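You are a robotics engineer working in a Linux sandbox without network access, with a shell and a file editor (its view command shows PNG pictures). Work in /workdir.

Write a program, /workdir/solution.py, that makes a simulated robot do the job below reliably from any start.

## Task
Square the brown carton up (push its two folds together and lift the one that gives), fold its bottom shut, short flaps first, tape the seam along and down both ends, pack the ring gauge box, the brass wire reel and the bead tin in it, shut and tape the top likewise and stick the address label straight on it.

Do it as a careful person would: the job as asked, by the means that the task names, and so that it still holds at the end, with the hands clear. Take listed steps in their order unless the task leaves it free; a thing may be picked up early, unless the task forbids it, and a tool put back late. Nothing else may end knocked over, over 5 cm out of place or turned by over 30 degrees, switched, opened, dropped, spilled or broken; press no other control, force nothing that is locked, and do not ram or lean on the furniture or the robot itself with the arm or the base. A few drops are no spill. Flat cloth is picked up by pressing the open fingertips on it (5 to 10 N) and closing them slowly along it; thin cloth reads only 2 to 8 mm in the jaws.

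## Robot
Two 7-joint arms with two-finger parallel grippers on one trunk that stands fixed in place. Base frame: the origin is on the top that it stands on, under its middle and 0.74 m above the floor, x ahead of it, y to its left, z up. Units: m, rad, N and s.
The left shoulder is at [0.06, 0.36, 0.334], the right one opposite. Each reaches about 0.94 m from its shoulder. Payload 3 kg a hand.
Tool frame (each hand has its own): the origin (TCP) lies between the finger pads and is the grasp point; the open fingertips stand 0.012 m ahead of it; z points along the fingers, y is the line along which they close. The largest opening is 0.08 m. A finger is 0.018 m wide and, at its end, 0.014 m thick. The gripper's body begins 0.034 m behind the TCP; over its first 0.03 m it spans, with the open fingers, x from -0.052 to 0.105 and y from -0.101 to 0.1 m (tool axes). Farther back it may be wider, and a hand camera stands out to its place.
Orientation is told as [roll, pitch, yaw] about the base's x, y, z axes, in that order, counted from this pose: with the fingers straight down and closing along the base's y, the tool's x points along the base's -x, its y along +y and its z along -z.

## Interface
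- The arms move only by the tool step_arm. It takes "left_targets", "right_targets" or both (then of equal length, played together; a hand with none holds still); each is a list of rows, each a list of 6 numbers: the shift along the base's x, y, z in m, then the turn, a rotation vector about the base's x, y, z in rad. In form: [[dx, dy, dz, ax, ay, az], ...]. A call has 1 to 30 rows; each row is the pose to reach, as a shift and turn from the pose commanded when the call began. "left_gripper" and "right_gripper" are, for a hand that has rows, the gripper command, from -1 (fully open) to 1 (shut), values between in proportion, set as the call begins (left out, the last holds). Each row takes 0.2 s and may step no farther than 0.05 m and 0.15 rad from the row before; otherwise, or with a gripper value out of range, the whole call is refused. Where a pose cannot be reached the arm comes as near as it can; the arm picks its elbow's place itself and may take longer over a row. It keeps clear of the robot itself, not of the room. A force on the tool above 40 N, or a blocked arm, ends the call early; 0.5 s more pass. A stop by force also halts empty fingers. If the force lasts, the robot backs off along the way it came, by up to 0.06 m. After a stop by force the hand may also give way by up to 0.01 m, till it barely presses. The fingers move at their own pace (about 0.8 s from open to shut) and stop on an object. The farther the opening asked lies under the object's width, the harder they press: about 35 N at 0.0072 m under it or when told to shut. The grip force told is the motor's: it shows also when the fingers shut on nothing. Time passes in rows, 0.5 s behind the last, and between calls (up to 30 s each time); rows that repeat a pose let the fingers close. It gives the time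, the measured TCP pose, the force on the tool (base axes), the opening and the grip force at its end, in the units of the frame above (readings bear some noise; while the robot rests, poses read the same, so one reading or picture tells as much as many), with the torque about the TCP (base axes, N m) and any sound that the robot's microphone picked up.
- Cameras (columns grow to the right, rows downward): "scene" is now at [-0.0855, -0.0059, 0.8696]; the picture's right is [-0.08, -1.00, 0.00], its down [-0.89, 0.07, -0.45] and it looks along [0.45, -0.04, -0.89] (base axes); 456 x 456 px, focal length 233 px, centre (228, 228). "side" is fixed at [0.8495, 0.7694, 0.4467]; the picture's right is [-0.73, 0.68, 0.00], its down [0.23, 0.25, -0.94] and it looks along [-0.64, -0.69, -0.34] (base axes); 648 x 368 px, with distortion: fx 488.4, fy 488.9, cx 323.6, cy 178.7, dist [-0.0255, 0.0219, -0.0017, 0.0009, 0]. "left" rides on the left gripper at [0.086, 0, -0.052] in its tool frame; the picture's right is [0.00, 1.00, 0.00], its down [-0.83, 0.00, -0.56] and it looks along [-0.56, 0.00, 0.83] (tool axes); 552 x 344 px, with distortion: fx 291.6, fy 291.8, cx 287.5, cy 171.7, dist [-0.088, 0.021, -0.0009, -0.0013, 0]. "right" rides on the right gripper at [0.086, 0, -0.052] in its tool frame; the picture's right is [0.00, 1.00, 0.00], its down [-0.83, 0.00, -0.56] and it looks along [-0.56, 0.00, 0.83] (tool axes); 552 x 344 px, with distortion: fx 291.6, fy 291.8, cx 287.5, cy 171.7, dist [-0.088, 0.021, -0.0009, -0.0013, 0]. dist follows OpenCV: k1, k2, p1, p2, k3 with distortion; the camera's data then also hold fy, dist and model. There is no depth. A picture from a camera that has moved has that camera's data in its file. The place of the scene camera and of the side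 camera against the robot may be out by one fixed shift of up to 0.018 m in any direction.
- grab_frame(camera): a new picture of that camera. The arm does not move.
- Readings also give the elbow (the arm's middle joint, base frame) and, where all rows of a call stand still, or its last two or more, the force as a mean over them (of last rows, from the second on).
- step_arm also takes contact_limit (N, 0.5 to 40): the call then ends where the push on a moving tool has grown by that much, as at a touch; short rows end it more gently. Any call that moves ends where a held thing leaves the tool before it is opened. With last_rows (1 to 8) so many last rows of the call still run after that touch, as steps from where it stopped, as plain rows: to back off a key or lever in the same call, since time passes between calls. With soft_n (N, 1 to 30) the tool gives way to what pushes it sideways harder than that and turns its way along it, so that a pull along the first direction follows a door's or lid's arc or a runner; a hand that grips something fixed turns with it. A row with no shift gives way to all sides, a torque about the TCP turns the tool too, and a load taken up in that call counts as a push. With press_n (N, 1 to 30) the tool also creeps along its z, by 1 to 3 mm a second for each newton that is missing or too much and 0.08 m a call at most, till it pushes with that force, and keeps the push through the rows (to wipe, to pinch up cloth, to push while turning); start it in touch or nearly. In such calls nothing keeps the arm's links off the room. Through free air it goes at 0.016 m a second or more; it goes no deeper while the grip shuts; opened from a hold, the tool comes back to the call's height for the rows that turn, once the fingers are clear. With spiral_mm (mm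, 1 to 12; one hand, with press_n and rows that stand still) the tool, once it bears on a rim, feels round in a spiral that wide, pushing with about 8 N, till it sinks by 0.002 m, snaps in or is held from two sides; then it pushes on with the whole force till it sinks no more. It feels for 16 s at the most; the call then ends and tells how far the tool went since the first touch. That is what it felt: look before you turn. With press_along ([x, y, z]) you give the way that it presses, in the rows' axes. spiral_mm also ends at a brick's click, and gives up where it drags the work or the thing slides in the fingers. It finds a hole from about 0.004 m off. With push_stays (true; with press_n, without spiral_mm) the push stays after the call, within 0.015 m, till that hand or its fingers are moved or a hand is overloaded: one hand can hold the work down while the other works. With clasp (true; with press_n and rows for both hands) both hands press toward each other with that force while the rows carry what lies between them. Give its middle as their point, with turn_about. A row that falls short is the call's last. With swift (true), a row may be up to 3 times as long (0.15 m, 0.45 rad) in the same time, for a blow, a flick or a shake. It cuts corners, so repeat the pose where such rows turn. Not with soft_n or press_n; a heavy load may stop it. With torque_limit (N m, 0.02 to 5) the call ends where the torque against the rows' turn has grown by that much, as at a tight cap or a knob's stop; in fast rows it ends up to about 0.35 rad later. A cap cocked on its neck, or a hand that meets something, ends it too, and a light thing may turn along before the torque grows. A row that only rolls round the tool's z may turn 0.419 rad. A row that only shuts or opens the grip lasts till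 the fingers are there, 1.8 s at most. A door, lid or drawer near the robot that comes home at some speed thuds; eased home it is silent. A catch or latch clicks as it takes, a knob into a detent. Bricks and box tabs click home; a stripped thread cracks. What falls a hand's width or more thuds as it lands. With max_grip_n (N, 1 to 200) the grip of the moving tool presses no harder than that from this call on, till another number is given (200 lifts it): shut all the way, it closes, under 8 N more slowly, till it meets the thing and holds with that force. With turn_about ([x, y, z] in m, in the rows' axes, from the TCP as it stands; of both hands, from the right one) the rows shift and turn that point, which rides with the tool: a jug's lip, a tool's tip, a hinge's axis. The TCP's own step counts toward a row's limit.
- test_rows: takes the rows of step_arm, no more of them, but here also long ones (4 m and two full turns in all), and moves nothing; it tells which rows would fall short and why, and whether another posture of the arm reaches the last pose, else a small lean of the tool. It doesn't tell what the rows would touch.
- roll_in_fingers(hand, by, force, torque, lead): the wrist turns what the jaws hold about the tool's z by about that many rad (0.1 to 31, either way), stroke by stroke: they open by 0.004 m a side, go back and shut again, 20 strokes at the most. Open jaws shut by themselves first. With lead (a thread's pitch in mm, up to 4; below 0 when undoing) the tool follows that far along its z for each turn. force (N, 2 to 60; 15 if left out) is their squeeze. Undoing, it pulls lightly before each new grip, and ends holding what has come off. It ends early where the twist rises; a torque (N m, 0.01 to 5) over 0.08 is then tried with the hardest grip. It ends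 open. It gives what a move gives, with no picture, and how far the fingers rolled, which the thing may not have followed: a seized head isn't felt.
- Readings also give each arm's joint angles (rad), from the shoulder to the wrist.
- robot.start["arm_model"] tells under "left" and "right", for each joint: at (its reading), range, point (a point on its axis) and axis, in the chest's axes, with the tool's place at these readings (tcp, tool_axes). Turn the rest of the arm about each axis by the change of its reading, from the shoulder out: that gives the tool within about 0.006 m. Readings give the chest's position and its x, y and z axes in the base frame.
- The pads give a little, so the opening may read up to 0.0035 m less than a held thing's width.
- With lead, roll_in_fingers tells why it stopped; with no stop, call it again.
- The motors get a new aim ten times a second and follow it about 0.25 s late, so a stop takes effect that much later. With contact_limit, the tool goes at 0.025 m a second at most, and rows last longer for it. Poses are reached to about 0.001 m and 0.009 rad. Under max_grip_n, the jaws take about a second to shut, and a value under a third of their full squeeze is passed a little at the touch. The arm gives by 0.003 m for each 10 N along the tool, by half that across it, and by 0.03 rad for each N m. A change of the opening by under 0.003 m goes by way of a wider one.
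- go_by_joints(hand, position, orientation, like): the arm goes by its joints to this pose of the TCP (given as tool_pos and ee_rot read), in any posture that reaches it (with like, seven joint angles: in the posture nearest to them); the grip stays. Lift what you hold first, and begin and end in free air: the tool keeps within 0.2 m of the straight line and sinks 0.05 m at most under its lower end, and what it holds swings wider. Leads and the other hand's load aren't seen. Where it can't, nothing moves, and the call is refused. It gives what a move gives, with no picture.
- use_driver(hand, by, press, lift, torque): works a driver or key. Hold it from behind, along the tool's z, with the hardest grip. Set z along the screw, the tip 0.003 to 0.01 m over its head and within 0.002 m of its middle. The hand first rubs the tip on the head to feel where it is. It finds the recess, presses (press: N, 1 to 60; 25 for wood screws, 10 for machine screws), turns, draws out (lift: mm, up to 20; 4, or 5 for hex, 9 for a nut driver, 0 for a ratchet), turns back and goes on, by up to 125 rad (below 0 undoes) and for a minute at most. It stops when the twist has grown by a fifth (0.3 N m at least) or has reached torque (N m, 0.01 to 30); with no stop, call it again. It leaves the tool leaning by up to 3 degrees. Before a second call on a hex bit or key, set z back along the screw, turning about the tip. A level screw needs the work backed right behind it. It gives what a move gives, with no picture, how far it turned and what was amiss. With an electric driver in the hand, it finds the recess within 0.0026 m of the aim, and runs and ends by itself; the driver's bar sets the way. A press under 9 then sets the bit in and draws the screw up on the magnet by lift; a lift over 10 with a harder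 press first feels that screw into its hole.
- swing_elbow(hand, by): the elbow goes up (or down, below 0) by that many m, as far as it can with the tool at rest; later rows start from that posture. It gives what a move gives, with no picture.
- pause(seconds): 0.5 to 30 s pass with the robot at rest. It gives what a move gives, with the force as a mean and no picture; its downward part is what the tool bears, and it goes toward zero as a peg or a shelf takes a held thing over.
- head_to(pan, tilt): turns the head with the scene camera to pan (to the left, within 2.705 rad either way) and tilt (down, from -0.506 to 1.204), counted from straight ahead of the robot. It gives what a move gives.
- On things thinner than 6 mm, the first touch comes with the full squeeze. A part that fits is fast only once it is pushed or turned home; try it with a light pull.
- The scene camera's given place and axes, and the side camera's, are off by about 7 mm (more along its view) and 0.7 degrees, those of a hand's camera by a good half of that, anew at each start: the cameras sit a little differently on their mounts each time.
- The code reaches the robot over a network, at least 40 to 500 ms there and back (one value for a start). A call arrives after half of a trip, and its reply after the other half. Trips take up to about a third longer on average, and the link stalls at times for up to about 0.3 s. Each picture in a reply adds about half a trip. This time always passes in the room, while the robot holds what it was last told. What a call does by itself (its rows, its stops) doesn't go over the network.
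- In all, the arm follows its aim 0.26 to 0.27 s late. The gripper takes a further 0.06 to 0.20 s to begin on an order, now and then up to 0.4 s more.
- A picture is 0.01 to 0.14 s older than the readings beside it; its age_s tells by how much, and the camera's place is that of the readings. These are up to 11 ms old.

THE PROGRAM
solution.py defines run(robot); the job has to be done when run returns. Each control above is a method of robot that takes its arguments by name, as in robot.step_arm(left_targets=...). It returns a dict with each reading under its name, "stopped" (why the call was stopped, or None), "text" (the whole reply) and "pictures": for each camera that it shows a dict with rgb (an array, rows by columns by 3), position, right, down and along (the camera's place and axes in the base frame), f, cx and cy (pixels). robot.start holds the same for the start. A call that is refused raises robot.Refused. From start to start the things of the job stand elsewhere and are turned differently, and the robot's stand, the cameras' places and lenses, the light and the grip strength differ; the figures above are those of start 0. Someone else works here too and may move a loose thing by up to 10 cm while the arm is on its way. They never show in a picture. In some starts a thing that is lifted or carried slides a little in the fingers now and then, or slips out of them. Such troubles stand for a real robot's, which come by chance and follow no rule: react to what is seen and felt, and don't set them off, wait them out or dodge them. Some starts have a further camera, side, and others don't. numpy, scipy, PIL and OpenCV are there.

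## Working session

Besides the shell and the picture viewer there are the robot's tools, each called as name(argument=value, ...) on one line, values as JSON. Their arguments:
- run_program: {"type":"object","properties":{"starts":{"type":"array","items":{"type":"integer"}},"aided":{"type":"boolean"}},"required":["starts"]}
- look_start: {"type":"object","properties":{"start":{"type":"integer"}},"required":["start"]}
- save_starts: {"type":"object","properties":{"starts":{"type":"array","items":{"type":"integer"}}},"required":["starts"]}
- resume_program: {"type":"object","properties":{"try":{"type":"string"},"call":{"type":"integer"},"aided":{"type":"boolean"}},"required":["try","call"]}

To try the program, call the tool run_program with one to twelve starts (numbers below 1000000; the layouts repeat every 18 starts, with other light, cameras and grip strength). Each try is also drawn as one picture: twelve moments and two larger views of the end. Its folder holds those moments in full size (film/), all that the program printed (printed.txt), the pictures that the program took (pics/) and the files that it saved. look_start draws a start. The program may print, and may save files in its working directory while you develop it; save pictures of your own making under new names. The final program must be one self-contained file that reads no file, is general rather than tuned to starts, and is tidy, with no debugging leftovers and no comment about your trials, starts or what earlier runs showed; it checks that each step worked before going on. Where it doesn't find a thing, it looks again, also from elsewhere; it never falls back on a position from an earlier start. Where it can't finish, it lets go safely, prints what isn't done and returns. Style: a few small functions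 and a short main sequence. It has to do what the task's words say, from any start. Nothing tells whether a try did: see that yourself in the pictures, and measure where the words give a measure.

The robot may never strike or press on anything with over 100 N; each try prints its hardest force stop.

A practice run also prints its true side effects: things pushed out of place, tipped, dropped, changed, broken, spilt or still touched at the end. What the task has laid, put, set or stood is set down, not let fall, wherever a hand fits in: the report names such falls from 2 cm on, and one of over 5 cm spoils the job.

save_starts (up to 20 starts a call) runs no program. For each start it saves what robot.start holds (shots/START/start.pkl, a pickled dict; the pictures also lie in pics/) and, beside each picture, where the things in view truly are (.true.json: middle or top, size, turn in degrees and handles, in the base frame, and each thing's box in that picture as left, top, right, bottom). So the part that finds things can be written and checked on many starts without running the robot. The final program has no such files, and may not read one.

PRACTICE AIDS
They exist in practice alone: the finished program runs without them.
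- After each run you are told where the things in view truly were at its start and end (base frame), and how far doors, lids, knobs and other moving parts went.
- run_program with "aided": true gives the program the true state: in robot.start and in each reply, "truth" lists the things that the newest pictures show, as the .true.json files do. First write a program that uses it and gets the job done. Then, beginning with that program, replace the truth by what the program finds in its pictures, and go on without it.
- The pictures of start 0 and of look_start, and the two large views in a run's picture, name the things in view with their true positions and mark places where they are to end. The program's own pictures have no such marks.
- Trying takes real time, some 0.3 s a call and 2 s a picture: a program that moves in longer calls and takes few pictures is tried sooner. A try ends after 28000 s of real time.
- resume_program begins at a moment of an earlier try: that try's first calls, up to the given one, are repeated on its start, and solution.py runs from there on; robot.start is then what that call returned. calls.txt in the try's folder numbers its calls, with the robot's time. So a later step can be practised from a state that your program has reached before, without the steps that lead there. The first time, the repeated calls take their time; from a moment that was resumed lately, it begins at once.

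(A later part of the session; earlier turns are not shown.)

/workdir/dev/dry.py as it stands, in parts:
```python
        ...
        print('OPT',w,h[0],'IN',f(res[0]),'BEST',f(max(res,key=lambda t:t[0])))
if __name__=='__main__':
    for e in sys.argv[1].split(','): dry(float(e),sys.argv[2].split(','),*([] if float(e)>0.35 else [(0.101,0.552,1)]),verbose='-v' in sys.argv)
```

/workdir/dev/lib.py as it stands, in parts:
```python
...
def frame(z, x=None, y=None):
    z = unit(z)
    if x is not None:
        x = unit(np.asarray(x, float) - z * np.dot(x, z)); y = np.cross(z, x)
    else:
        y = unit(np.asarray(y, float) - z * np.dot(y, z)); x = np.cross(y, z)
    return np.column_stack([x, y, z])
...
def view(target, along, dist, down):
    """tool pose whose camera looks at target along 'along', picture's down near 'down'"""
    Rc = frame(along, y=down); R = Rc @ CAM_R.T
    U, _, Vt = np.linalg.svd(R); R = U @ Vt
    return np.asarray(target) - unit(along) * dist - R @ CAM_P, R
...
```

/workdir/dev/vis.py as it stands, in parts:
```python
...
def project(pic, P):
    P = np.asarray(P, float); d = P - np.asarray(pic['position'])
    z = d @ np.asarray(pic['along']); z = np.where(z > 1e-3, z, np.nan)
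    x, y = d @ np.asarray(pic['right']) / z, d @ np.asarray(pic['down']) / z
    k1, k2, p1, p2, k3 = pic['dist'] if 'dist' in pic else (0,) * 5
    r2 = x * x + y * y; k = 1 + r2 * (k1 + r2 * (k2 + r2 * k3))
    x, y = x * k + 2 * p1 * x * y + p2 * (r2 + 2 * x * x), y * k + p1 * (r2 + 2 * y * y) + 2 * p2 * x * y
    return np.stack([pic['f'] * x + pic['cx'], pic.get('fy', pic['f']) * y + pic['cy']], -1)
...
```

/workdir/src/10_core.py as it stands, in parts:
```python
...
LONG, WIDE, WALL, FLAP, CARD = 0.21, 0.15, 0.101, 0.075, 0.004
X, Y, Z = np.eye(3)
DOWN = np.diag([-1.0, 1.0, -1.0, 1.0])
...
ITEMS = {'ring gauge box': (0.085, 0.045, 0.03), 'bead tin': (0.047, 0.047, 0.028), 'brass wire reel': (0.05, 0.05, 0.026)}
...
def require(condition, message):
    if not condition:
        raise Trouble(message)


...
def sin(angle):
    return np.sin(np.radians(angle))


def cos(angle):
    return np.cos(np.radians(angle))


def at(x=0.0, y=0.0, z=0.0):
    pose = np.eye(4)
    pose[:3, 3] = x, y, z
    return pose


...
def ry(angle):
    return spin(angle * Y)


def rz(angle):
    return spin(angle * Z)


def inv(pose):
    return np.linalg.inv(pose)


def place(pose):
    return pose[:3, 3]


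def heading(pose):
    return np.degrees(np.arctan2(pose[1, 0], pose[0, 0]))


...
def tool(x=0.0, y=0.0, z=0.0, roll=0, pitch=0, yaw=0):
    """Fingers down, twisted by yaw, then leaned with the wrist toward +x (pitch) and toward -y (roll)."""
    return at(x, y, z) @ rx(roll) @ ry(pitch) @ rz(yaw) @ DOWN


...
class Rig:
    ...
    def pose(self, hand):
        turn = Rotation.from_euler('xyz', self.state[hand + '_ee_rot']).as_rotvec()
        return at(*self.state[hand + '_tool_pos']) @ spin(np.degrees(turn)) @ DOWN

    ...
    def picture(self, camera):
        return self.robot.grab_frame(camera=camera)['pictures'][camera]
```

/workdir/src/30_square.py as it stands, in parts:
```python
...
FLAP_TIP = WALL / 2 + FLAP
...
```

View /tmp/m.png

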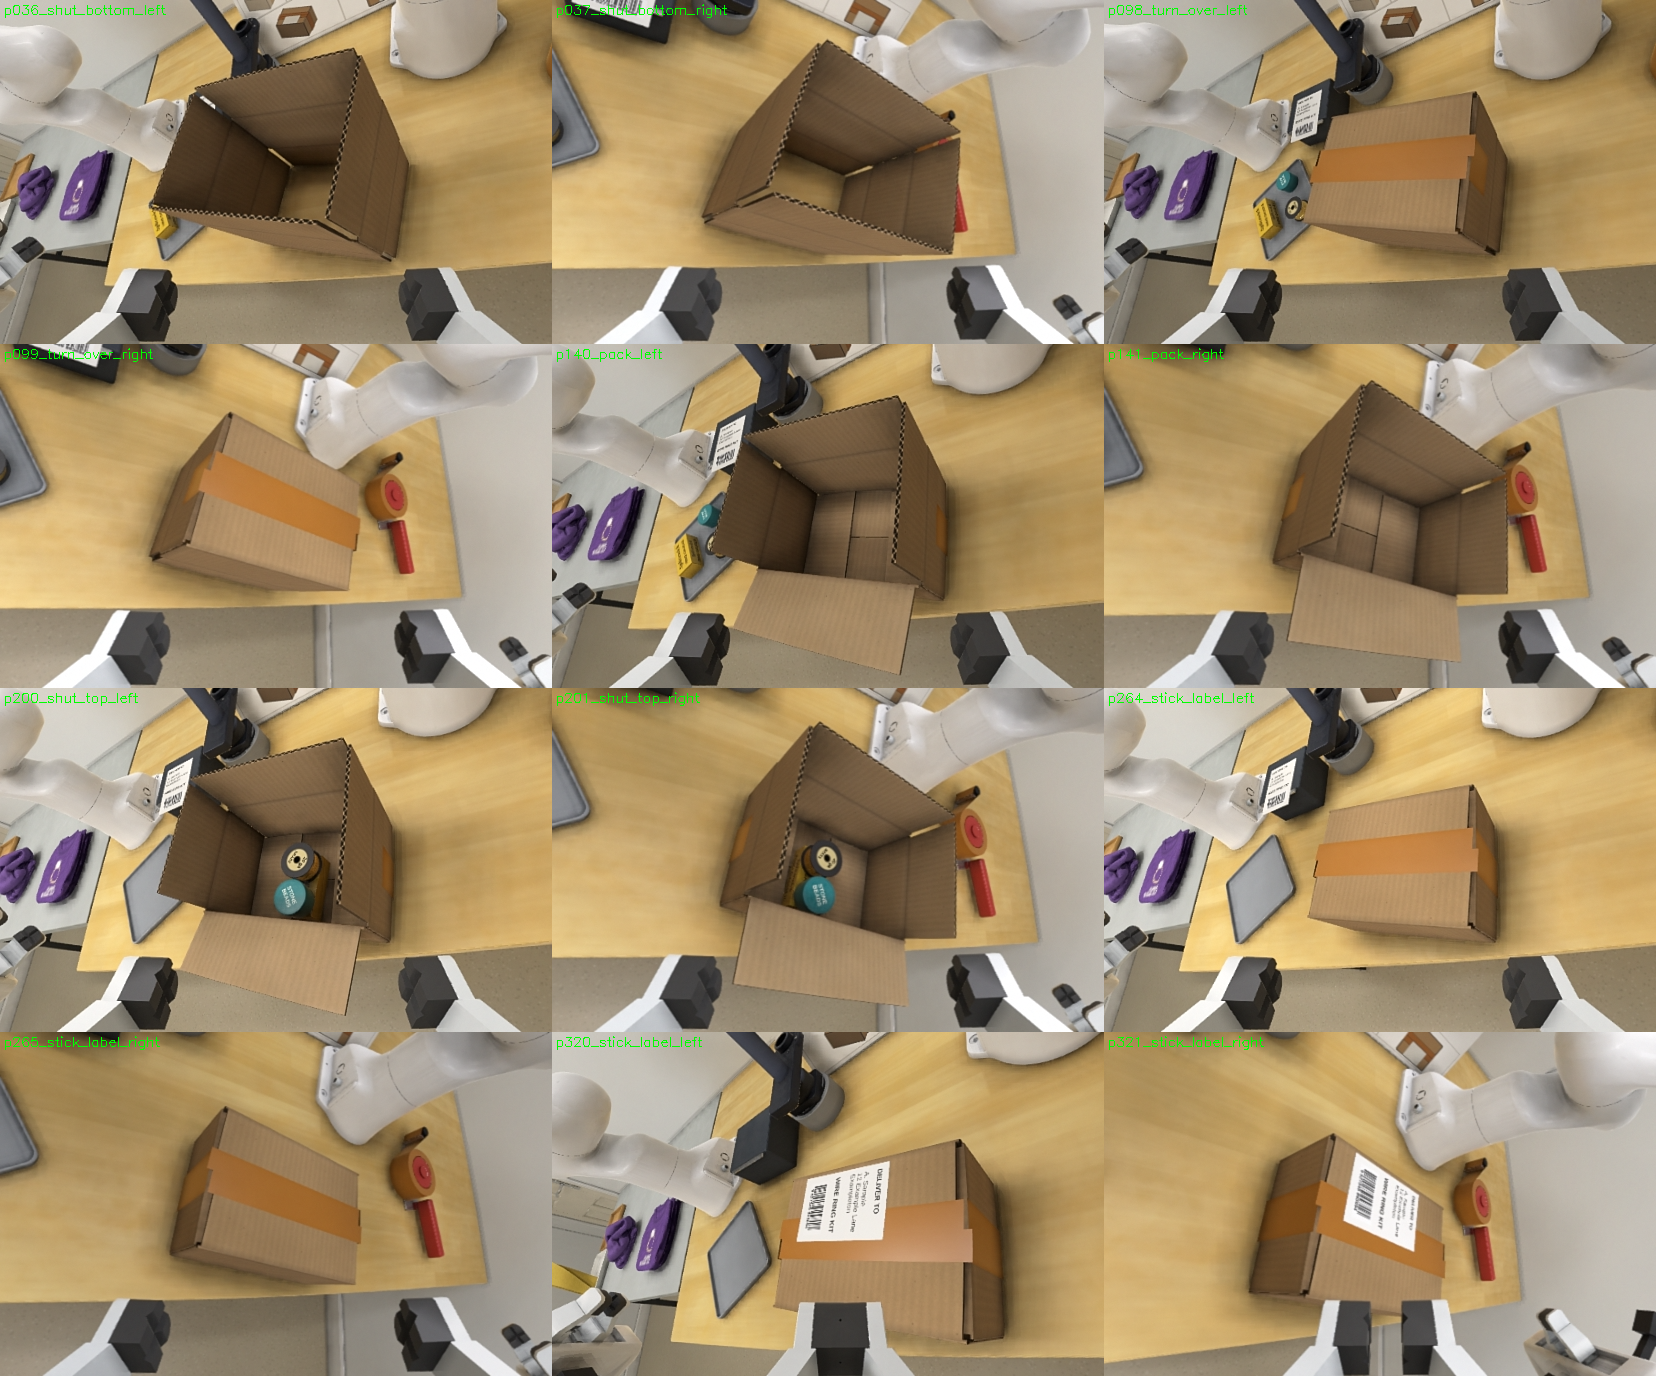

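```bash
cd /workdir; ls shots | tr '\n' ' '; cat > dev/data.py <<'E'
import pickle,glob,numpy as np
def load(f):
    d=pickle.load(open(f,'rb')); d['T']={t['name']:t for t in d['truth'] or []}; d['f']=f; return d
def shots():
    out=[]
    for f in sorted(glob.glob('/workdir/shots/*/start.pkl'),key=lambda s:int(s.split('/')[-2])):
        s=pickle.load(open(f,'rb')); out.append((int(f.split('/')[-2]),s))
    return out
def start_truth(run):
    T={}
    for f in sorted(glob.glob(run+'/p*.pkl')): T.update(load(f)['T'])
    return T
E
cd dev; python - <<'E'
import numpy as np,glob,cv2
from data import *; from vis import project
np.set_printoptions(precision=2,suppress=True,linewidth=200)
def col(pic,P):
    uv=project(pic,P); ok=(uv[:,0]>2)&(uv[:,0]<550)&(uv[:,1]>2)&(uv[:,1]<240)
    if ok.mean()<.8: return None
    uv=uv[ok].astype(int); return np.median(pic['rgb'][uv[:,1],uv[:,0]].astype(float),0)
def ring(c,r,z): a=np.arange(24)/24*6.283; return np.c_[c[0]+r*np.cos(a),c[1]+r*np.sin(a),z+0*a]
def tone(c): l=np.log(c+6); return np.array([l[0]-l[1],l[1]-l[2],l[1]])
def table(rgb):
    l=np.log(rgb[::4,::4].reshape(-1,3)+6.); t=np.c_[l[:,0]-l[:,1],l[:,1]-l[:,2],l[:,1]]
    w=t[(t[:,0]>0)&(t[:,0]<.4)&(t[:,1]>.35)&(t[:,1]<.85)]; k=w[:,1]-w[:,0]+.5*w[:,2]
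    return np.median(w[k>np.percentile(k,60)],0)
R={}
for run in sorted(glob.glob('../runs/040_*')):
    T=start_truth(run)
    for f in sorted(glob.glob(run+'/p*[tf]t.pkl')+glob.glob(run+'/p*right.pkl')):
        p=load(f)['pic']; ref=table(p['rgb']); R.setdefault('ref',[]).append(ref)
        for n,r,z in (('brown carton',.03,.01),('bead tin',.02,.032),('ring gauge box',.019,.034),('brass wire reel',.021,.03),('brass wire reel',.013,.03),('address label',.034,.075),('red tape gun',0,0),('picking tray',.075,.004)):
            if n not in T or r==0: continue
            c=col(p,ring(T[n]['centre'],r,z))
            if c is not None: R.setdefault(n+str(r),[]).append(tone(c)-ref)
for k,v in R.items():
    v=np.array(v); print(k,len(v)); print(np.percentile(v,[0,5,25,50,75,95,100],axis=0).T)
E
```

```text
0 1 10 11 12 13 14 15 16 17 2 3 4 5 6 7 8 9 ref 66
[[0.07 0.1  0.13 0.15 0.17 0.19 0.2 ]
 [0.39 0.41 0.42 0.44 0.47 0.52 0.54]
 [4.88 5.   5.1  5.18 5.25 5.39 5.49]]
brown carton0.03 52
[[-0.08  0.03  0.03  0.04  0.05  0.07  0.12]
 [-0.41 -0.15 -0.12 -0.11 -0.1  -0.09 -0.07]
 [-0.41 -0.38 -0.35 -0.32 -0.29 -0.19  0.03]]
brass wire reel0.021 35
[[-0.19 -0.18 -0.16 -0.15 -0.15 -0.13 -0.11]
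 [-0.47 -0.47 -0.45 -0.43 -0.42 -0.39 -0.37]
 [-1.17 -1.13 -1.01 -0.83 -0.64 -0.53 -0.47]]
brass wire reel0.013 37
[[-0.12 -0.11 -0.1  -0.1  -0.09 -0.07 -0.02]
 [-0.28 -0.26 -0.21 -0.2  -0.18 -0.13 -0.04]
 [-0.45 -0.4  -0.26 -0.15 -0.    0.14  0.15]]
address label0.034 37
[[-0.18 -0.17 -0.16 -0.15 -0.14 -0.12 -0.07]
 [-0.5  -0.48 -0.44 -0.43 -0.42 -0.41 -0.39]
 [ 0.07  0.09  0.16  0.22  0.26  0.31  0.35]]
bead tin0.02 32
[[-1.04 -0.99 -0.92 -0.74 -0.61 -0.45 -0.33]
 [-0.49 -0.49 -0.48 -0.47 -0.46 -0.45 -0.43]
 [-0.57 -0.43 -0.34 -0.3  -0.23 -0.13  0.07]]
ring gauge box0.019 33
[[-0.11 -0.08 -0.02  0.    0.01  0.03  0.03]
 [-0.34 -0.14  0.09  0.29  0.6   0.62  0.63]
 [-0.17 -0.13 -0.02  0.03  0.07  0.15  0.3 ]]
picking tray0.075 28
[[-0.27 -0.23 -0.2  -0.19 -0.17 -0.1  -0.09]
 [-0.48 -0.46 -0.43 -0.4  -0.36 -0.19 -0.12]
 [-0.49 -0.44 -0.37 -0.32 -0.31 -0.25 -0.2 ]]
```

```bash
cd /workdir; cat > src/20_sight.py <<'E'
# ---------------------------------------------------------------- sight
# A thing is found by laying a model of its edges and colours over the pictures of the hand cameras.

CAMERA = at(0.086, 0, -0.052) @ ry(-34.2) @ rz(90)

# Ranges of log(red / green), log(green / blue) and log(green), counted from the table's colour.
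COLOURS = {
    'wood': ((-0.06, 0.05), (-0.06, 0.2), (-0.45, 0.3)),
    'card': ((0.015, 0.22), (-0.18, 0.2), (-1.8, -0.15)),
    'tape': ((0.12, 0.6), (0.06, 1.2), (-1.5, 0.1)),
    'red': ((0.5, 3), (-0.7, -0.1), (-3, 0)),
    'teal': ((-3, -0.3), (-0.65, -0.3), (-1.5, 0.5)),
    'yellow': ((-0.1, 0.15), (0.15, 2), (-0.6, 0.5)),
    'cream': ((-0.16, 0), (-0.32, 0.05), (-0.6, 0.4)),
    'white': ((-0.25, -0.05), (-0.6, -0.3), (-0.1, 1)),
    'grey': ((-0.28, -0.08), (-0.6, -0.3), (-0.75, -0.1)),
    'dark': ((-0.4, -0.03), (-0.8, -0.25), (-4, -0.55)),
}


def viewpoint(target, distance, roll=0, pitch=0, yaw=0):
    """The tool pose whose camera looks at the target from that far, leaned and twisted as in tool()."""
    return tool(*target, roll, pitch, yaw) @ at(z=-distance) @ rz(90) @ inv(CAMERA)


class View:
    """An undistorted picture, with its camera's pose, its colours and its edges."""

    def __init__(self, picture, correction):
        self.pose = np.eye(4)
        self.pose[:3] = np.column_stack([picture[key] for key in ('right', 'down', 'along', 'position')])
        self.pose = self.pose @ correction
        self.lens = np.array([[picture['f'], 0, picture['cx']], [0, picture.get('fy', picture['f']), picture['cy']], [0, 0, 1]])
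        rgb = cv2.undistort(picture['rgb'], self.lens, np.array(picture.get('dist', [0.0] * 5)))
        rgb = cv2.GaussianBlur(rgb.astype(np.float32), (0, 0), 0.8)
        tone = np.log(rgb + 6) @ np.float32([[1, 0, 0], [-1, 1, 1], [0, -1, 0]])
        warm = tone[cv2.inRange(tone, (0, 0.33, 0), (0.3, 0.85, 9)) > 0]
        require(len(warm) > 500, 'the table is not in the picture')
        wooden = warm @ [-1, 1, 0.5]
        table = np.median(warm[wooden > np.percentile(wooden, 60)], axis=0)
        self.tone = tone - table
        mixed = rgb @ np.float32([[2, 0, 0], [-2, 2, 1], [0, -2, 0]]) / np.exp(table[2])
        slope = cv2.Sobel(mixed, -1, 1, 0) + 1j * cv2.Sobel(mixed, -1, 0, 1)
        size = np.sqrt((np.abs(slope) ** 2).sum(axis=2)) + 1e-6
        twice = (slope ** 2).sum(axis=2) / size / (size + 0.25)
        self.maps = {('edges', 0): np.dstack([twice.real, twice.imag]).astype(np.float32)}

    def map(self, name, blur):
        if (name, 0) not in self.maps:
            low, high = np.float32(COLOURS[name]).T
            inside = np.minimum(self.tone - low, high - self.tone) / np.float32([0.04, 0.08, 0.2])
            self.maps[name, 0] = np.clip(0.5 + inside, 0, 1).prod(axis=2)
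        if (name, blur) not in self.maps:
            self.maps[name, blur] = cv2.GaussianBlur(self.maps[name, 0], (0, 0), blur)
        return self.maps[name, blur]

    def pixels(self, poses, points):
        seen = np.float32(self.lens @ inv(self.pose)[:3] @ poses) @ np.float32(np.c_[points, np.ones(len(points))].T)
        depth = np.maximum(seen[:, 2], 0.01)
        return seen[:, 0] / depth, seen[:, 1] / depth

    def match(self, poses, part, blur):
        """For each pose, how much of a model's part the picture shows, from 0 to 1."""
        name, _, points = part
        u, v = self.pixels(poses, points[:, :3])
        found = cv2.remap(self.map(name, blur), u, v, cv2.INTER_LINEAR)
        if name == 'edges':
            du, dv = np.subtract(self.pixels(poses, points[:, :3] + 0.003 * points[:, 3:]), (u, v))
            found = (found[..., 0] * (dv * dv - du * du) - found[..., 1] * 2 * du * dv) / (du * du + dv * dv + 1e-9)
        return found.mean(axis=1)


def rectangle(length, width, frame=np.eye(4)):
    return [place(frame @ at(x * length / 2, y * width / 2)) for x, y in ((1, 1), (-1, 1), (-1, -1), (1, -1), (1, 1))]


def circle(radius, frame=np.eye(4)):
    return [place(frame @ rz(angle) @ at(radius)) for angle in range(0, 361, 15)]


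def edges(*lines, spacing=0.012, weight=1.5):
    """The part of a model that is made of edges along these polylines."""
    points = []
    for start, end in (pair for line in lines for pair in zip(np.array(line), np.array(line)[1:])):
        length = np.linalg.norm(end - start)
        count = max(1, round(length / spacing))
        points += [np.r_[start + (end - start) * (k + 0.5) / count, (end - start) / length] for k in range(count)]
    return 'edges', weight, np.array(points)


def patch(colour, *outlines, sizes=(0.3, 0.6, 0.85), weight=1.0):
    """The part of a model that has this colour: its outlines, shrunk or grown to these sizes."""
    rings = [np.mean(line[1:], axis=0) * (1 - size) + size * np.array(line) for line in outlines for size in sizes]
    around = sum(np.linalg.norm(np.diff(ring, axis=0), axis=1).sum() for ring in rings)
    return colour, weight, edges(*rings, spacing=around / 80)[2]


def fit(views, model, guess, reach, tries=1500):
    """The pose within reach (x, y, z, turn, shear) of the guess at which the model suits the views best."""
    def poses(steps):
        x, y, z, turn, shear = steps.T
        none = 0 * x
        return guess @ np.moveaxis([[cos(turn + shear), -sin(turn), none, x], [sin(turn + shear), cos(turn), none, y],
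                                    [none, none, none + 1, z], [none, none, none, none + 1]], 2, 0)

    points = np.vstack([part[2][:, :3] for part in model])
    pixel = np.linalg.norm(place(guess @ at(*points.mean(axis=0))) - place(views[0].pose)) / views[0].lens[0, 0]
    stride = pixel * np.array([1, 1, 1, *[57 / np.hypot(*points[:, :2].T).mean()] * 2])
    random, reach = np.random.default_rng(0), np.array(reach)
    steps = random.uniform(-1, 1, (tries, 5)) * reach
    for blur, kept in ((7, 100), (5, 70), (3.5, 50), (2.5, 30), (1.7, 20), (1.2, 10), (1, 5), (0.8, 3), (0.7, 2), (0.7, 1)):
        trial = poses(steps)
        scores = sum(part[1] * view.match(trial, part, blur) for part in model for view in views)
        best = steps[np.argsort(-scores)[:kept]]
        noise = random.normal(size=(500, 5)) * random.uniform(0.1, 1, (500, 1)) * stride * blur ** 1.3
        steps = np.clip(np.r_[best, best[random.integers(kept, size=500)] + noise], -reach, reach)
    return poses(best)[0], scores.max() / len(views)
E
cat > dev/sight.py <<'E'
import glob,numpy as np,cv2
G={}
exec(''.join(open(f).read() for f in sorted(glob.glob('/workdir/src/[12]*.py'))),G); globals().update(G)
from data import *
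np.set_printoptions(precision=4,suppress=True,linewidth=200)
def und(pic): 
    v=View(pic,np.eye(4)); return cv2.undistort(pic['rgb'],v.lens,np.array(pic['dist']))[:,:,::-1].copy()
def draw(im,view,model,pose,sc=1,col=(0,255,0),allp=False):
    for name,w,pts in model:
        if name!='edges' and not allp: continue
        u,v=view.pixels(pose[None],pts[:,:3])
        for a,b in zip(u[0],v[0]):
            if abs(a)<3000 and abs(b)<3000: cv2.circle(im,(int(round((a+.5)*sc-.5)),int(round((b+.5)*sc-.5))),1 if sc>1 else 0,col if name=='edges' else (255,0,255),-1)
    return im
def mont(ims,cols):
    H=max(i.shape[0] for i in ims);W=max(i.shape[1] for i in ims); o=np.zeros((H*((len(ims)+cols-1)//cols),W*cols,3),np.uint8)
    for k,i in enumerate(ims): o[k//cols*H:k//cols*H+i.shape[0],k%cols*W:k%cols*W+i.shape[1]]=i
    cv2.imwrite('/tmp/m.png',o)
E
cd dev; python - <<'E'
from sight import *
print({(s['pictures']['left']['f'],s['pictures']['left']['cx'],s['pictures']['right']['f'],s['pictures']['right']['rgb'].shape) for k,s in shots()})
PAL={'wood':(0,160,160),'card':(40,80,160),'tape':(0,128,255),'red':(0,0,255),'teal':(255,255,0),'yellow':(0,255,255),'white':(255,255,255),'dark':(120,0,120),'grey':(110,110,110)}
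ims=[]
for f in ['040_start23/p006_collect_left','040_start29/p003_collect_right','040_start21/p006_collect_left','033_start7/p036_shut_bottom_left','039_start7/p320_stick_label_left','039_start7/p265_stick_label_right']:
    p=load(f'../runs/{f}.pkl')['pic']; v=View(p,np.eye(4))
    o=sum(v.map(n,0)[...,None]*np.array(c) for n,c in PAL.items()); ims.append(np.clip(o,0,255).astype(np.uint8))
for f in ['040_start23/p006_collect_left','040_start29/p003_collect_right','033_start7/p036_shut_bottom_left']:
    p=load(f'../runs/{f}.pkl')['pic']; v=View(p,np.eye(4)); e=v.map('edges',0)
    ims.append(np.dstack([np.hypot(e[...,0],e[...,1])*255]*3).astype(np.uint8))
mont(ims,3)
E
```

```text
{(291.6, 287.5, 291.6, (344, 552, 3))}
```

View /tmp/m.png

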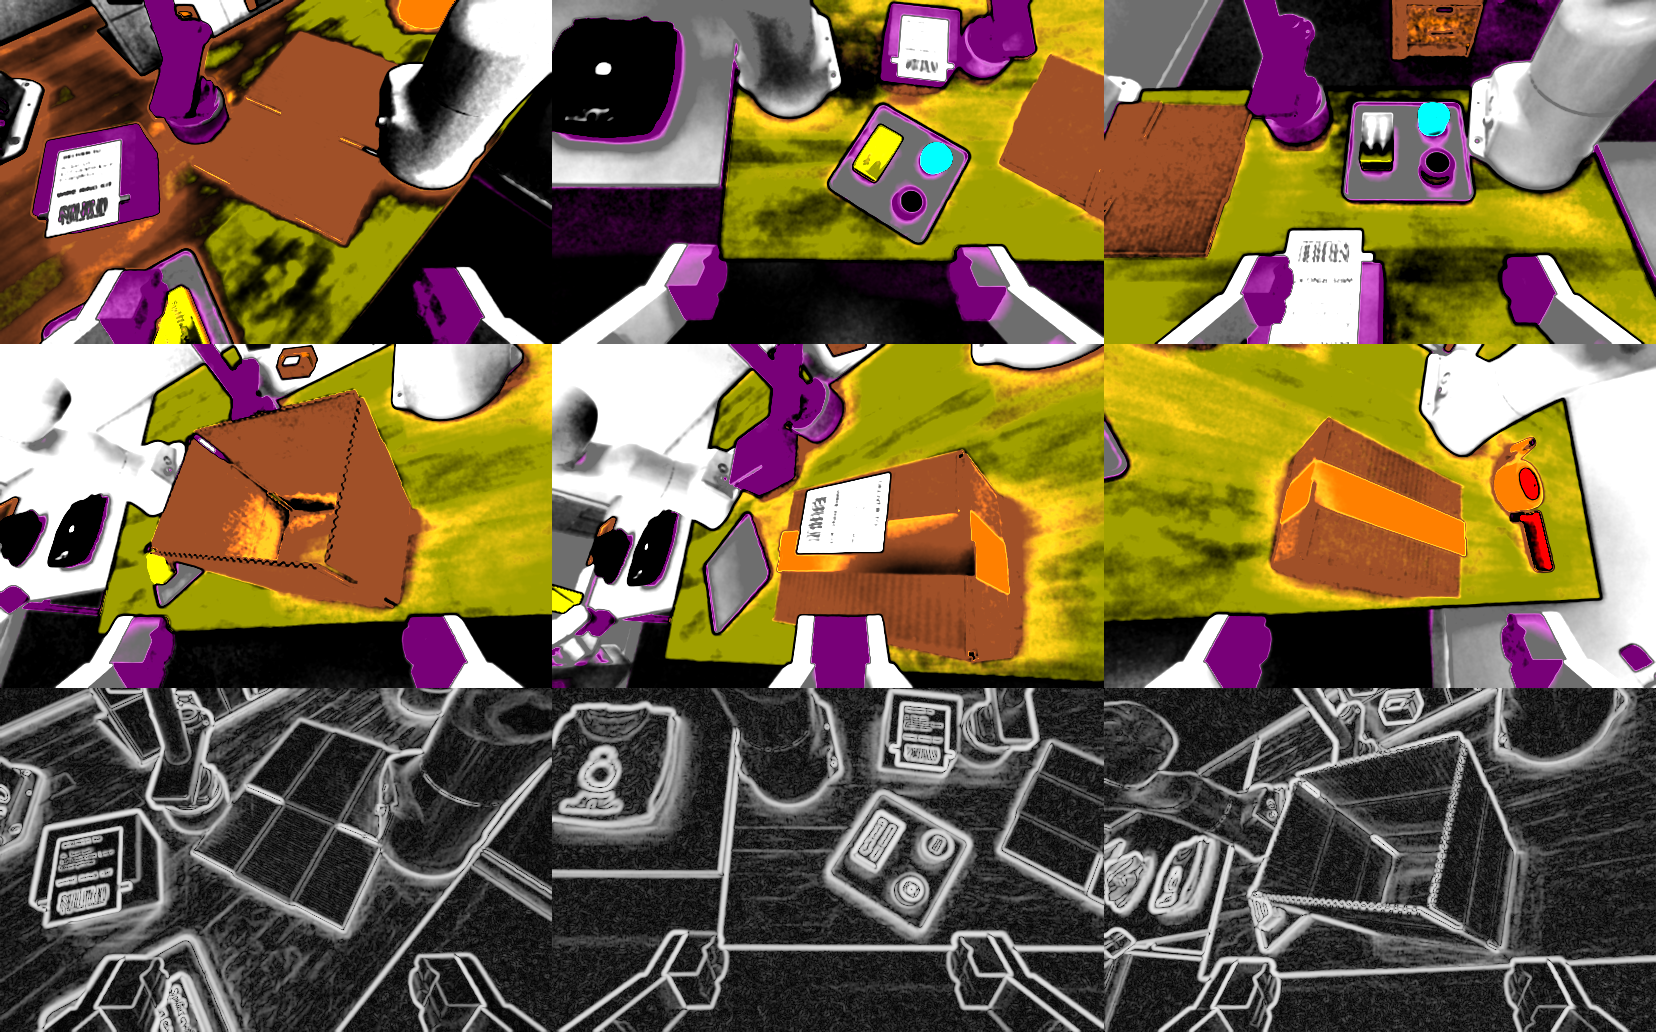

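```bash
cd /workdir; python - <<'E'
s=open('src/20_sight.py').read()
s=s.replace("warm = tone[cv2.inRange(tone, (0, 0.33, 0), (0.3, 0.85, 9)) > 0]","warm = tone[(cv2.inRange(tone, (0, 0.33, 0), (0.3, 0.85, 9)) > 0) & (rgb[..., 0] < 245)]")
s=s.replace("twice = (slope ** 2).sum(axis=2) / size / (size + 0.25)","twice = (slope ** 2).sum(axis=2) / size / (1.4 * cv2.GaussianBlur(size, (0, 0), 2.5) + 0.2)")
open('src/20_sight.py','w').write(s)
E
cd dev; python - <<'E'
from sight import *
ims=[]
S=dict(shots())
for k,c in ((0,'left'),(7,'right')):
    p=S[k]['pictures'][c]; im=cv2.resize(und(p)[234:344,96:480],None,fx=4,fy=4,interpolation=cv2.INTER_CUBIC)
    im=(255*(im/255.)**.6).astype(np.uint8)
    for x in range(100,480,20): cv2.line(im,((x-96)*4+2,0),((x-96)*4+2,8),(0,255,0)); cv2.putText(im,str(x),((x-96)*4-12,20),0,.4,(0,255,0))
    for y in range(240,344,10): cv2.line(im,(760,(y-234)*4+2),(775,(y-234)*4+2),(0,255,0)); cv2.putText(im,str(y),(780,(y-234)*4+6),0,.4,(0,255,0))
    ims.append(im)
mont(ims,1)
E
```

```text
(no output)
```

View /tmp/m.png

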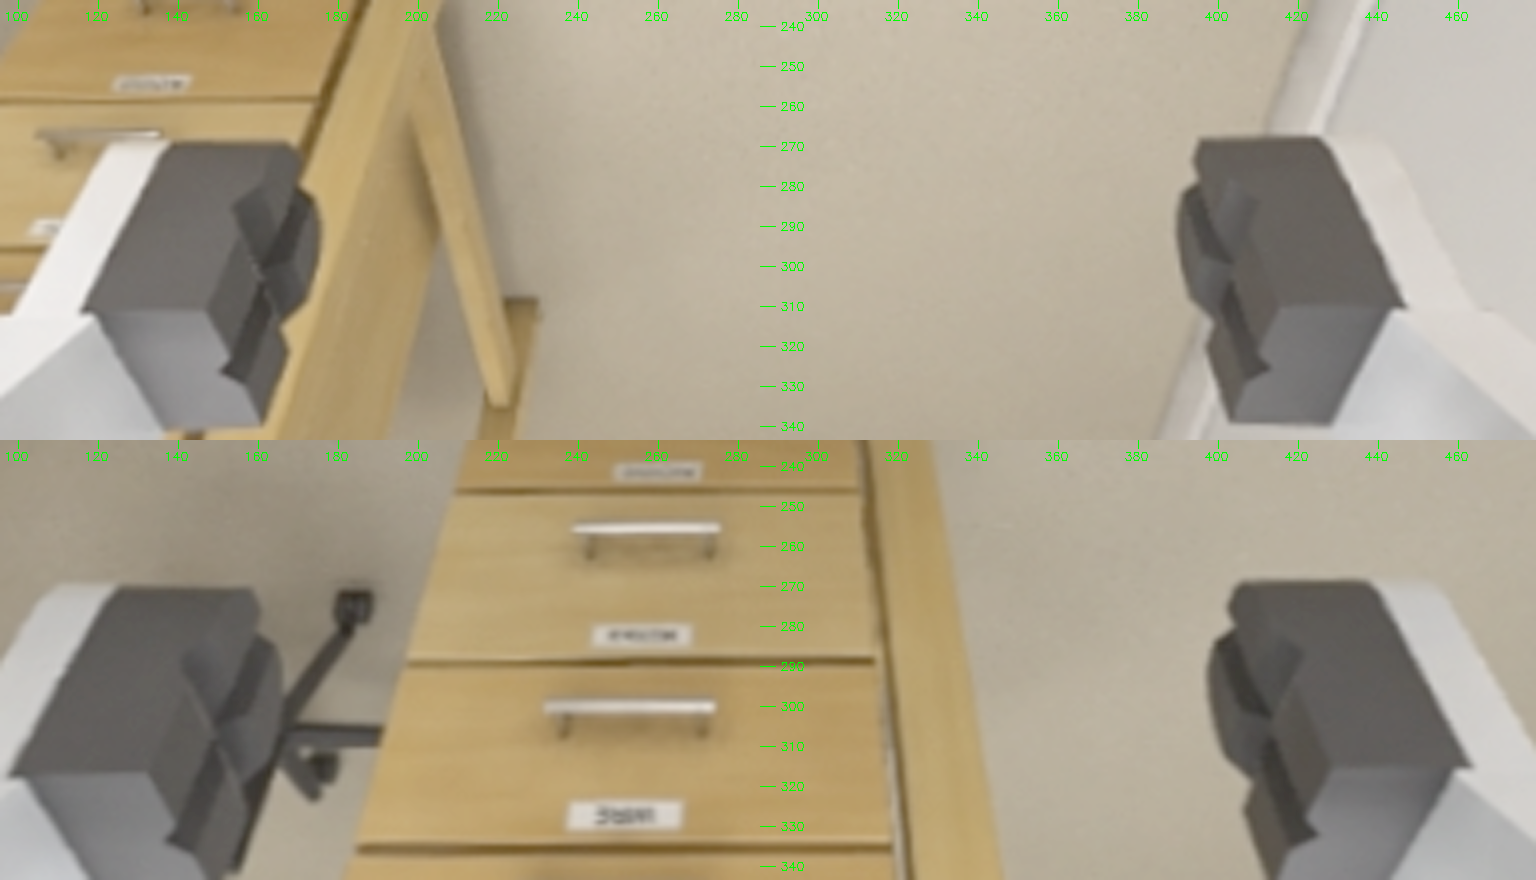

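```bash
cd /workdir/dev; cat > calib.py <<'E'
from sight import *
import time
S=dict(shots())
K=np.array([[291.6,0,287.5],[0,291.8,171.7],[0,0,1]])
L=np.array([(175.3,292),(170,275),(167,269),(137,268.7),(116.5,310.5),(137,341),(161,340)]); R=np.array([(389.5,291),(394,274),(395.5,268),(426,267.5),(447,310),(428.5,339.5),(403,339)])
XS=[0.0,.006,.009,.009,.009,-.009,-.009]
def pad(D):
    cam=CAMERA@inv(D); out=[]
    for uv in (L,R):
        r=(cam[:3,:3]@np.linalg.inv(K)@np.c_[uv,np.ones(len(uv))].T).T; o=cam[:3,3]
        out.append(o+r*((np.array(XS)-o[0])/r[:,0])[:,None])
    print('asym',(out[0]*[1,-1,1]-out[1]).mean(0))
    return (out[0]*[1,-1,1]+out[1])/2
def model(P):
    o=[[place(inv(CAMERA)@at(x,s*y,z)) for x,y,z in [*P,P[0]]] for s in (1,-1)]
    return [edges(*o,spacing=.002),patch('dark',*o,weight=.3),patch('white',*o,weight=-.3)]
def cal(p,M):
    v=View(p,np.eye(4)); pose,sc=fit([v],M,v.pose,(.014,.014,.016,1.5,0)); return inv(v.pose)@pose,sc
pics=[(k,c,s['pictures'][c]) for k,s in S.items() for c in ('left','right')]
pics=[(int(r.split('start')[-1]),c,load(f'{r}/p00{n}_collect_{c}.pkl')['pic']) for r in sorted(glob.glob('../runs/040*')) for n,c in ((2,'left'),(3,'right'))]+pics
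if __name__=='__main__':
  D0=np.eye(4)
  for it in range(2):
    P=pad(D0); M=model(P); res=[]
    for k,c,p in pics:
        try: t=time.time(); D,sc=cal(p,M); res.append([*place(D)*1000,heading(D),sc,k,time.time()-t])
        except Trouble: pass
    res=np.array(res); m=res[:,:4].mean(0); print(len(res),'mean',m,'sd',res[:,:4].std(0),'score',np.sort(res[:,4])[[0,1,2,len(res)//2]],res[:,6].mean())
    D0=inv(at(*m[:3]/1000)@rz(m[3]))@D0
  print(np.round(pad(D0),4).tolist()); print(res[:22,:6].round(2))
E
python calib.py
```

```text
asym [-0.      0.0033 -0.0004]
58 mean [-0.3611 -3.4788 -4.9165 -0.0195] sd [2.0282 2.4883 4.4387 0.2664] score [1.0347 1.0794 1.0833 1.4965] 0.08285905163863609
asym [ 0.      0.0042 -0.0004]
58 mean [-0.3831 -0.238  -0.3373 -0.0144] sd [2.1611 2.6636 4.7457 0.2636] score [1.0323 1.0525 1.0673 1.4858] 0.08513679586607835
asym [ 0.      0.005  -0.0004]
[[0.0, 0.0375, 0.0066], [0.006, 0.0387, 0.0092], [0.009, 0.0389, 0.0093], [0.009, 0.0492, 0.0095], [0.009, 0.0493, -0.0055], [-0.009, 0.0486, -0.0054], [-0.009, 0.0404, -0.0052]]
[[ 1.05 -0.7   0.73 -0.4   1.63 18.  ]
 [-2.45  0.84 -0.01  0.44  1.49 18.  ]
 [-2.62 -1.22  4.16 -0.12  1.6  19.  ]
 [-2.08  1.4  -7.29 -0.28  1.08 19.  ]
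 [ 2.01  0.17  8.96  0.1   1.55 21.  ]
 [-0.59  0.93  5.73 -0.08  1.7  21.  ]
 [ 0.39 -1.59  6.88  0.15  1.52 22.  ]
 [-0.39  3.64  1.43 -0.16  1.44 22.  ]
 [ 0.36 -0.91 -7.68 -0.21  1.22 23.  ]
 [ 0.62 -4.8   5.11  0.77  1.53 23.  ]
 [ 0.94 -4.84  1.32 -0.17  1.57 24.  ]
 [-0.02 -4.51  3.03  0.04  1.5  24.  ]
 [-0.35 -0.27 -2.53  0.11  1.53 27.  ]
 [-0.25  1.66 -2.93 -0.19  1.26 27.  ]
 [ 0.49  3.26 -4.75  0.06  1.03 29.  ]
 [-0.71 -5.39  1.21  0.1   1.45 29.  ]
 [ 1.22 -1.97  7.2  -0.05  1.56 30.  ]
 [ 4.13 -1.49 -2.75 -0.5   1.56 30.  ]
 [-2.52  1.4   3.26  0.25  1.53 31.  ]
 [ 0.69  1.62 -2.86  0.34  1.25 31.  ]
 [-2.   -0.63  4.15 -0.18  1.63 34.  ]
 [ 0.22 -2.4   4.47  0.17  1.46 34.  ]]
```

```bash
cd /workdir; cat > src/25_things.py <<'E'
def finger_model():
    """The dark pads of the open fingers, in the camera's frame."""
    pad = [(0, 0.0375, 0.0066), (0.009, 0.0387, 0.0093), (0.009, 0.0492, 0.0095), (0.009, 0.0493, -0.0055),
           (-0.009, 0.0486, -0.0054), (-0.009, 0.0404, -0.0052)]
    pads = [[place(inv(CAMERA) @ at(x, side * y, z)) for x, y, z in pad + pad[:1]] for side in (1, -1)]
    return [edges(*[line[:-1] for line in pads], spacing=0.002), patch('dark', *pads, weight=0.3), patch('white', *pads, weight=-0.3)]


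def edge_model():
    def line(x):
        return [(x, -0.4, 0), (x, 0.4, 0)]
    return [edges(line(0)), ('wood', 0.5, edges(line(-0.008), line(-0.03))[2]),
            ('wood', -1, edges(line(0.008), line(0.03))[2])]


def flat_model():
    outline = rectangle(2 * FLAP_TIP, LONG + WIDE, at(0, (LONG + WIDE) / 2, 0.009))
    creases = [[(x, 0, 0.011), (x, LONG + WIDE, 0.011)] for x in (-WALL / 2, WALL / 2)]
    slots = [[(-FLAP_TIP, WIDE, 0.011), (FLAP_TIP, WIDE, 0.011)]]
    return [edges(outline), edges(*creases, *slots, weight=1), patch('card', outline, sizes=(0.3, 0.6, 0.8, 0.95))]


def standing_model(rim, front, others):
    """The carton with its front flap and its other upper flaps folded in by these angles."""
    x, y, foot = WIDE / 2 + CARD / 2, LONG / 2 + CARD / 2, rim - WALL
    corners = [[(a * x, b * y, max(foot - FLAP, 0)), (a * x, b * y, rim)] for a in (1, -1) for b in (1, -1)]
    if others == 90:
        faces = [rectangle(2 * x + CARD, LONG, at(z=rim + 0.002))]
    else:
        faces = [rectangle(FLAP, LONG - CARD, rz(turn) @ at(x, 0, rim) @ ry(-90 - angle) @ at(FLAP / 2))
                 for turn, angle in ((0, front), (180, others))]
        faces += [rectangle(FLAP, WIDE - CARD, rz(turn) @ at(y, 0, rim - CARD) @ ry(-90 - others) @ at(FLAP / 2)) for turn in (90, -90)]
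    rims = faces if others == 90 else [face[3:] for face in faces]
    return [edges(*rims), edges(*corners, weight=0.5), patch('card', *faces, sizes=(0.5, 0.9), weight=0.7)]


def gun_model():
    roll, handle = at(0.105, -0.0565, 0.025), rectangle(0.125, 0.02, at(0.2325, -0.0255, 0.013))
    return [edges(circle(0.053, roll), circle(0.033, roll), handle, spacing=0.008), patch('red', circle(0.033, roll), weight=0.5),
            patch('red', handle), patch('tape', circle(0.045, roll), sizes=(1,), weight=0.5)]


def item_model(name):
    length, width, height = ITEMS[name]
    top = at(z=height / 2)
    outline = circle(width / 2, top) if length == width else rectangle(length, width, top)
    colours = {'ring gauge box': [patch('yellow', outline), patch('grey', outline, weight=-0.5), patch('wood', outline, weight=-1)],
               'bead tin': [patch('teal', outline)],
               'brass wire reel': [patch('cream', outline, sizes=(0.45,), weight=0.5), patch('dark', outline, sizes=(0.85,), weight=0.5)]}
    inner = [circle(0.0155, top)] if name == 'brass wire reel' else []
    return [edges(outline, *inner, spacing=0.005), *colours[name]]


def label_model():
    outline = rectangle(0.114, 0.076)
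    feeder = [(0.02, -0.046, 0), (-0.066, -0.046, 0), (-0.066, 0.046, 0), (0.02, 0.046, 0)]
    return [edges(outline, spacing=0.006), patch('white', outline, sizes=(0.5, 0.93)), ('dark', 1, edges(feeder)[2])]


E
sed -i 's/^FLAP_TIP = .*//' src/30_square.py; sed -i 's/^X, Y, Z = np.eye(3)/FLAP_TIP = WALL \/ 2 + FLAP\nX, Y, Z = np.eye(3)/' src/10_core.py
cd dev; cat > ev.py <<'E'
from sight import *
import time,sys
GUN={1:([.214,.54],-170),7:([.214,.54],-170),13:([.101,.552],-179),3:([.136,-.59],10),4:([.145,-.546],-3)}
def cal(p):
    v=View(p,np.eye(4)); pose,sc=fit([v],finger_model(),v.pose,(.01,.012,.018,1.2,0)); return inv(pose)@v.pose
def err(P,Q,mod=360): d=place(P)-place(Q); return [d[0]*1e3,d[1]*1e3,(heading(P)-heading(Q)+mod/2)%mod-mod/2]
def truths(run):
    T=start_truth(run); k=int(run.split('start')[-1])%18; o={}
    if 'brown carton' in T: c=T['brown carton']; o['flat']=at(*c['centre'][:2])@rz(c['yaw']-90)@at(y=-.105)
    else:
        w=T['brown carton front bottom flap']; o['flat']=at(*w['pivot'][:2])@rz(np.degrees(np.arctan2(w['axis'][0],-w['axis'][1])))@at(-WALL/2,-.105)
    for n in ITEMS: o[n]=at(*T[n]['centre'])@rz(T[n]['yaw'])
    t=T['address label']; o['label']=at(*t['centre'])@rz(t['yaw']-90)
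    t=T.get('red tape gun') and (T['red tape gun']['centre'][:2],T['red tape gun']['yaw']) or GUN.get(k)
    if t: o['gun']=at(*t[0],.029)@rz(t[1]+180)@at(-.142,.0435)
    return o
MOD={'flat':flat_model(),'label':label_model(),'gun':gun_model(),**{n:item_model(n) for n in ITEMS}}
if __name__=='__main__':
  R={}
  for run in sorted(glob.glob('../runs/040*')):
    k=int(run.split('start')[-1]); O=truths(run); pic=lambda n:load(glob.glob(f'{run}/p{n:03d}_*')[0])['pic']
    if k%18 in (3,4,5): continue
    C={'left':cal(pic(2)),'right':cal(pic(3))}
    for n,hand,i in (('flat','left',9),('flat','left',2),('gun','left',6),('gun','left',2),('label','right',10),('label','right',3),*[(n,'right',7) for n in ITEMS]):
        if n not in O: continue
        row=[]
        for c in (np.eye(4),C[hand]):
            v=View(pic(i),c); P,sc=fit([v],MOD[n],O[n],(.03,.03,0,10 if n not in('bead tin','brass wire reel') else 0,0)); row+=err(P,O[n])
        R.setdefault((n,i),[]).append([k,*row,sc])
  for n,r in R.items(): r=np.array(r); print(n,len(r),'mean',r[:,1:].mean(0).round(1),'sd',r[:,1:].std(0).round(1),'min',r[:,-1].min().round(2))
  print(np.array(R['flat',9]).round(1))
E
python ev.py
```

```text
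('flat', 9) 8 mean [0.2 1.2 0.2 0.3 1.2 0.1 2. ] sd [2.6 1.6 0.5 1.  1.3 0.5 0.1] min 1.77
('flat', 2) 8 mean [-0.8  0.7 -0.1 -0.6  0.8 -0.3  2.1] sd [2.5 1.8 0.5 1.3 1.4 0.5 0.1] min 1.78
('gun', 6) 8 mean [-0.5  3.7 -1.2 -0.1  3.8 -1.2  2.6] sd [2.2 1.9 0.4 0.9 1.1 0.2 0.2] min 2.21
('gun', 2) 8 mean [-1.   4.6 -1.7 -0.7  6.2 -1.8  2.9] sd [2.9 3.5 0.4 1.  1.6 0.3 0. ] min 2.9
('label', 10) 8 mean [-3.  -0.7  0.1 -2.1 -0.5  0.1  3.3] sd [3.7 1.6 0.5 0.7 1.  0.3 0.1] min 3.05
('label', 3) 8 mean [-5.1  0.8  0.  -3.8  0.6  0.   3.3] sd [2.8 2.  0.4 1.2 1.5 0.3 0.1] min 3.11
('ring gauge box', 7) 8 mean [-2.3 -0.4  0.1 -1.4 -0.4  0.   1.7] sd [3.4 2.4 0.4 1.  1.3 0.3 0.5] min 1.02
('bead tin', 7) 8 mean [-1.7 -0.4  0.  -1.2 -0.2  0.   2.3] sd [3.5 2.4 0.  0.7 1.1 0.  0.1] min 1.99
('brass wire reel', 7) 8 mean [-2.7 -0.5  0.  -1.8 -0.1  0.   2.1] sd [3.2 2.4 0.  1.  1.4 0.  0.1] min 1.78
[[18.   0.3  2.7  0.3 -0.6  1.6 -0.2  2.1]
 [19.  -0.4 -2.3  0.1  0.6  0.  -0.2  2.1]
 [24.  -5.   2.6  1.1 -0.5  1.6  1.   1.9]
 [27.  -1.2  1.7 -0.5 -0.9  2.2 -0.3  2. ]
 [29.   4.3  2.2 -0.5  2.1  2.3 -0.3  2. ]
 [30.   1.   1.9  0.6  1.1 -1.8 -0.1  2. ]
 [31.   2.5  1.   0.7  1.3  2.4  0.9  1.8]
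 [34.  -0.2 -0.5 -0.1 -0.4  1.3 -0.2  2. ]]
```

```bash
cd /workdir/dev; python - <<'E'
from ev import *
ims=[]
for k in (18,31):
    run=f'../runs/040_start{k}'; O=truths(run); pic=lambda n:load(glob.glob(f'{run}/p{n:03d}_*')[0])['pic']
    v=View(pic(6),cal(pic(2))); im=cv2.resize(und(pic(6)),None,fx=3,fy=3,interpolation=cv2.INTER_CUBIC); draw(im,v,MOD['gun'],O['gun'],3)
    u,w=v.pixels(O['gun'][None],np.array([[.14,-.03,0]])); u,w=int(u[0,0]*3),int(w[0,0]*3); ims.append(im[max(0,w-440):w+440,u-250:u+250])
mont(ims,2)
E
```

```text
(no output)
```

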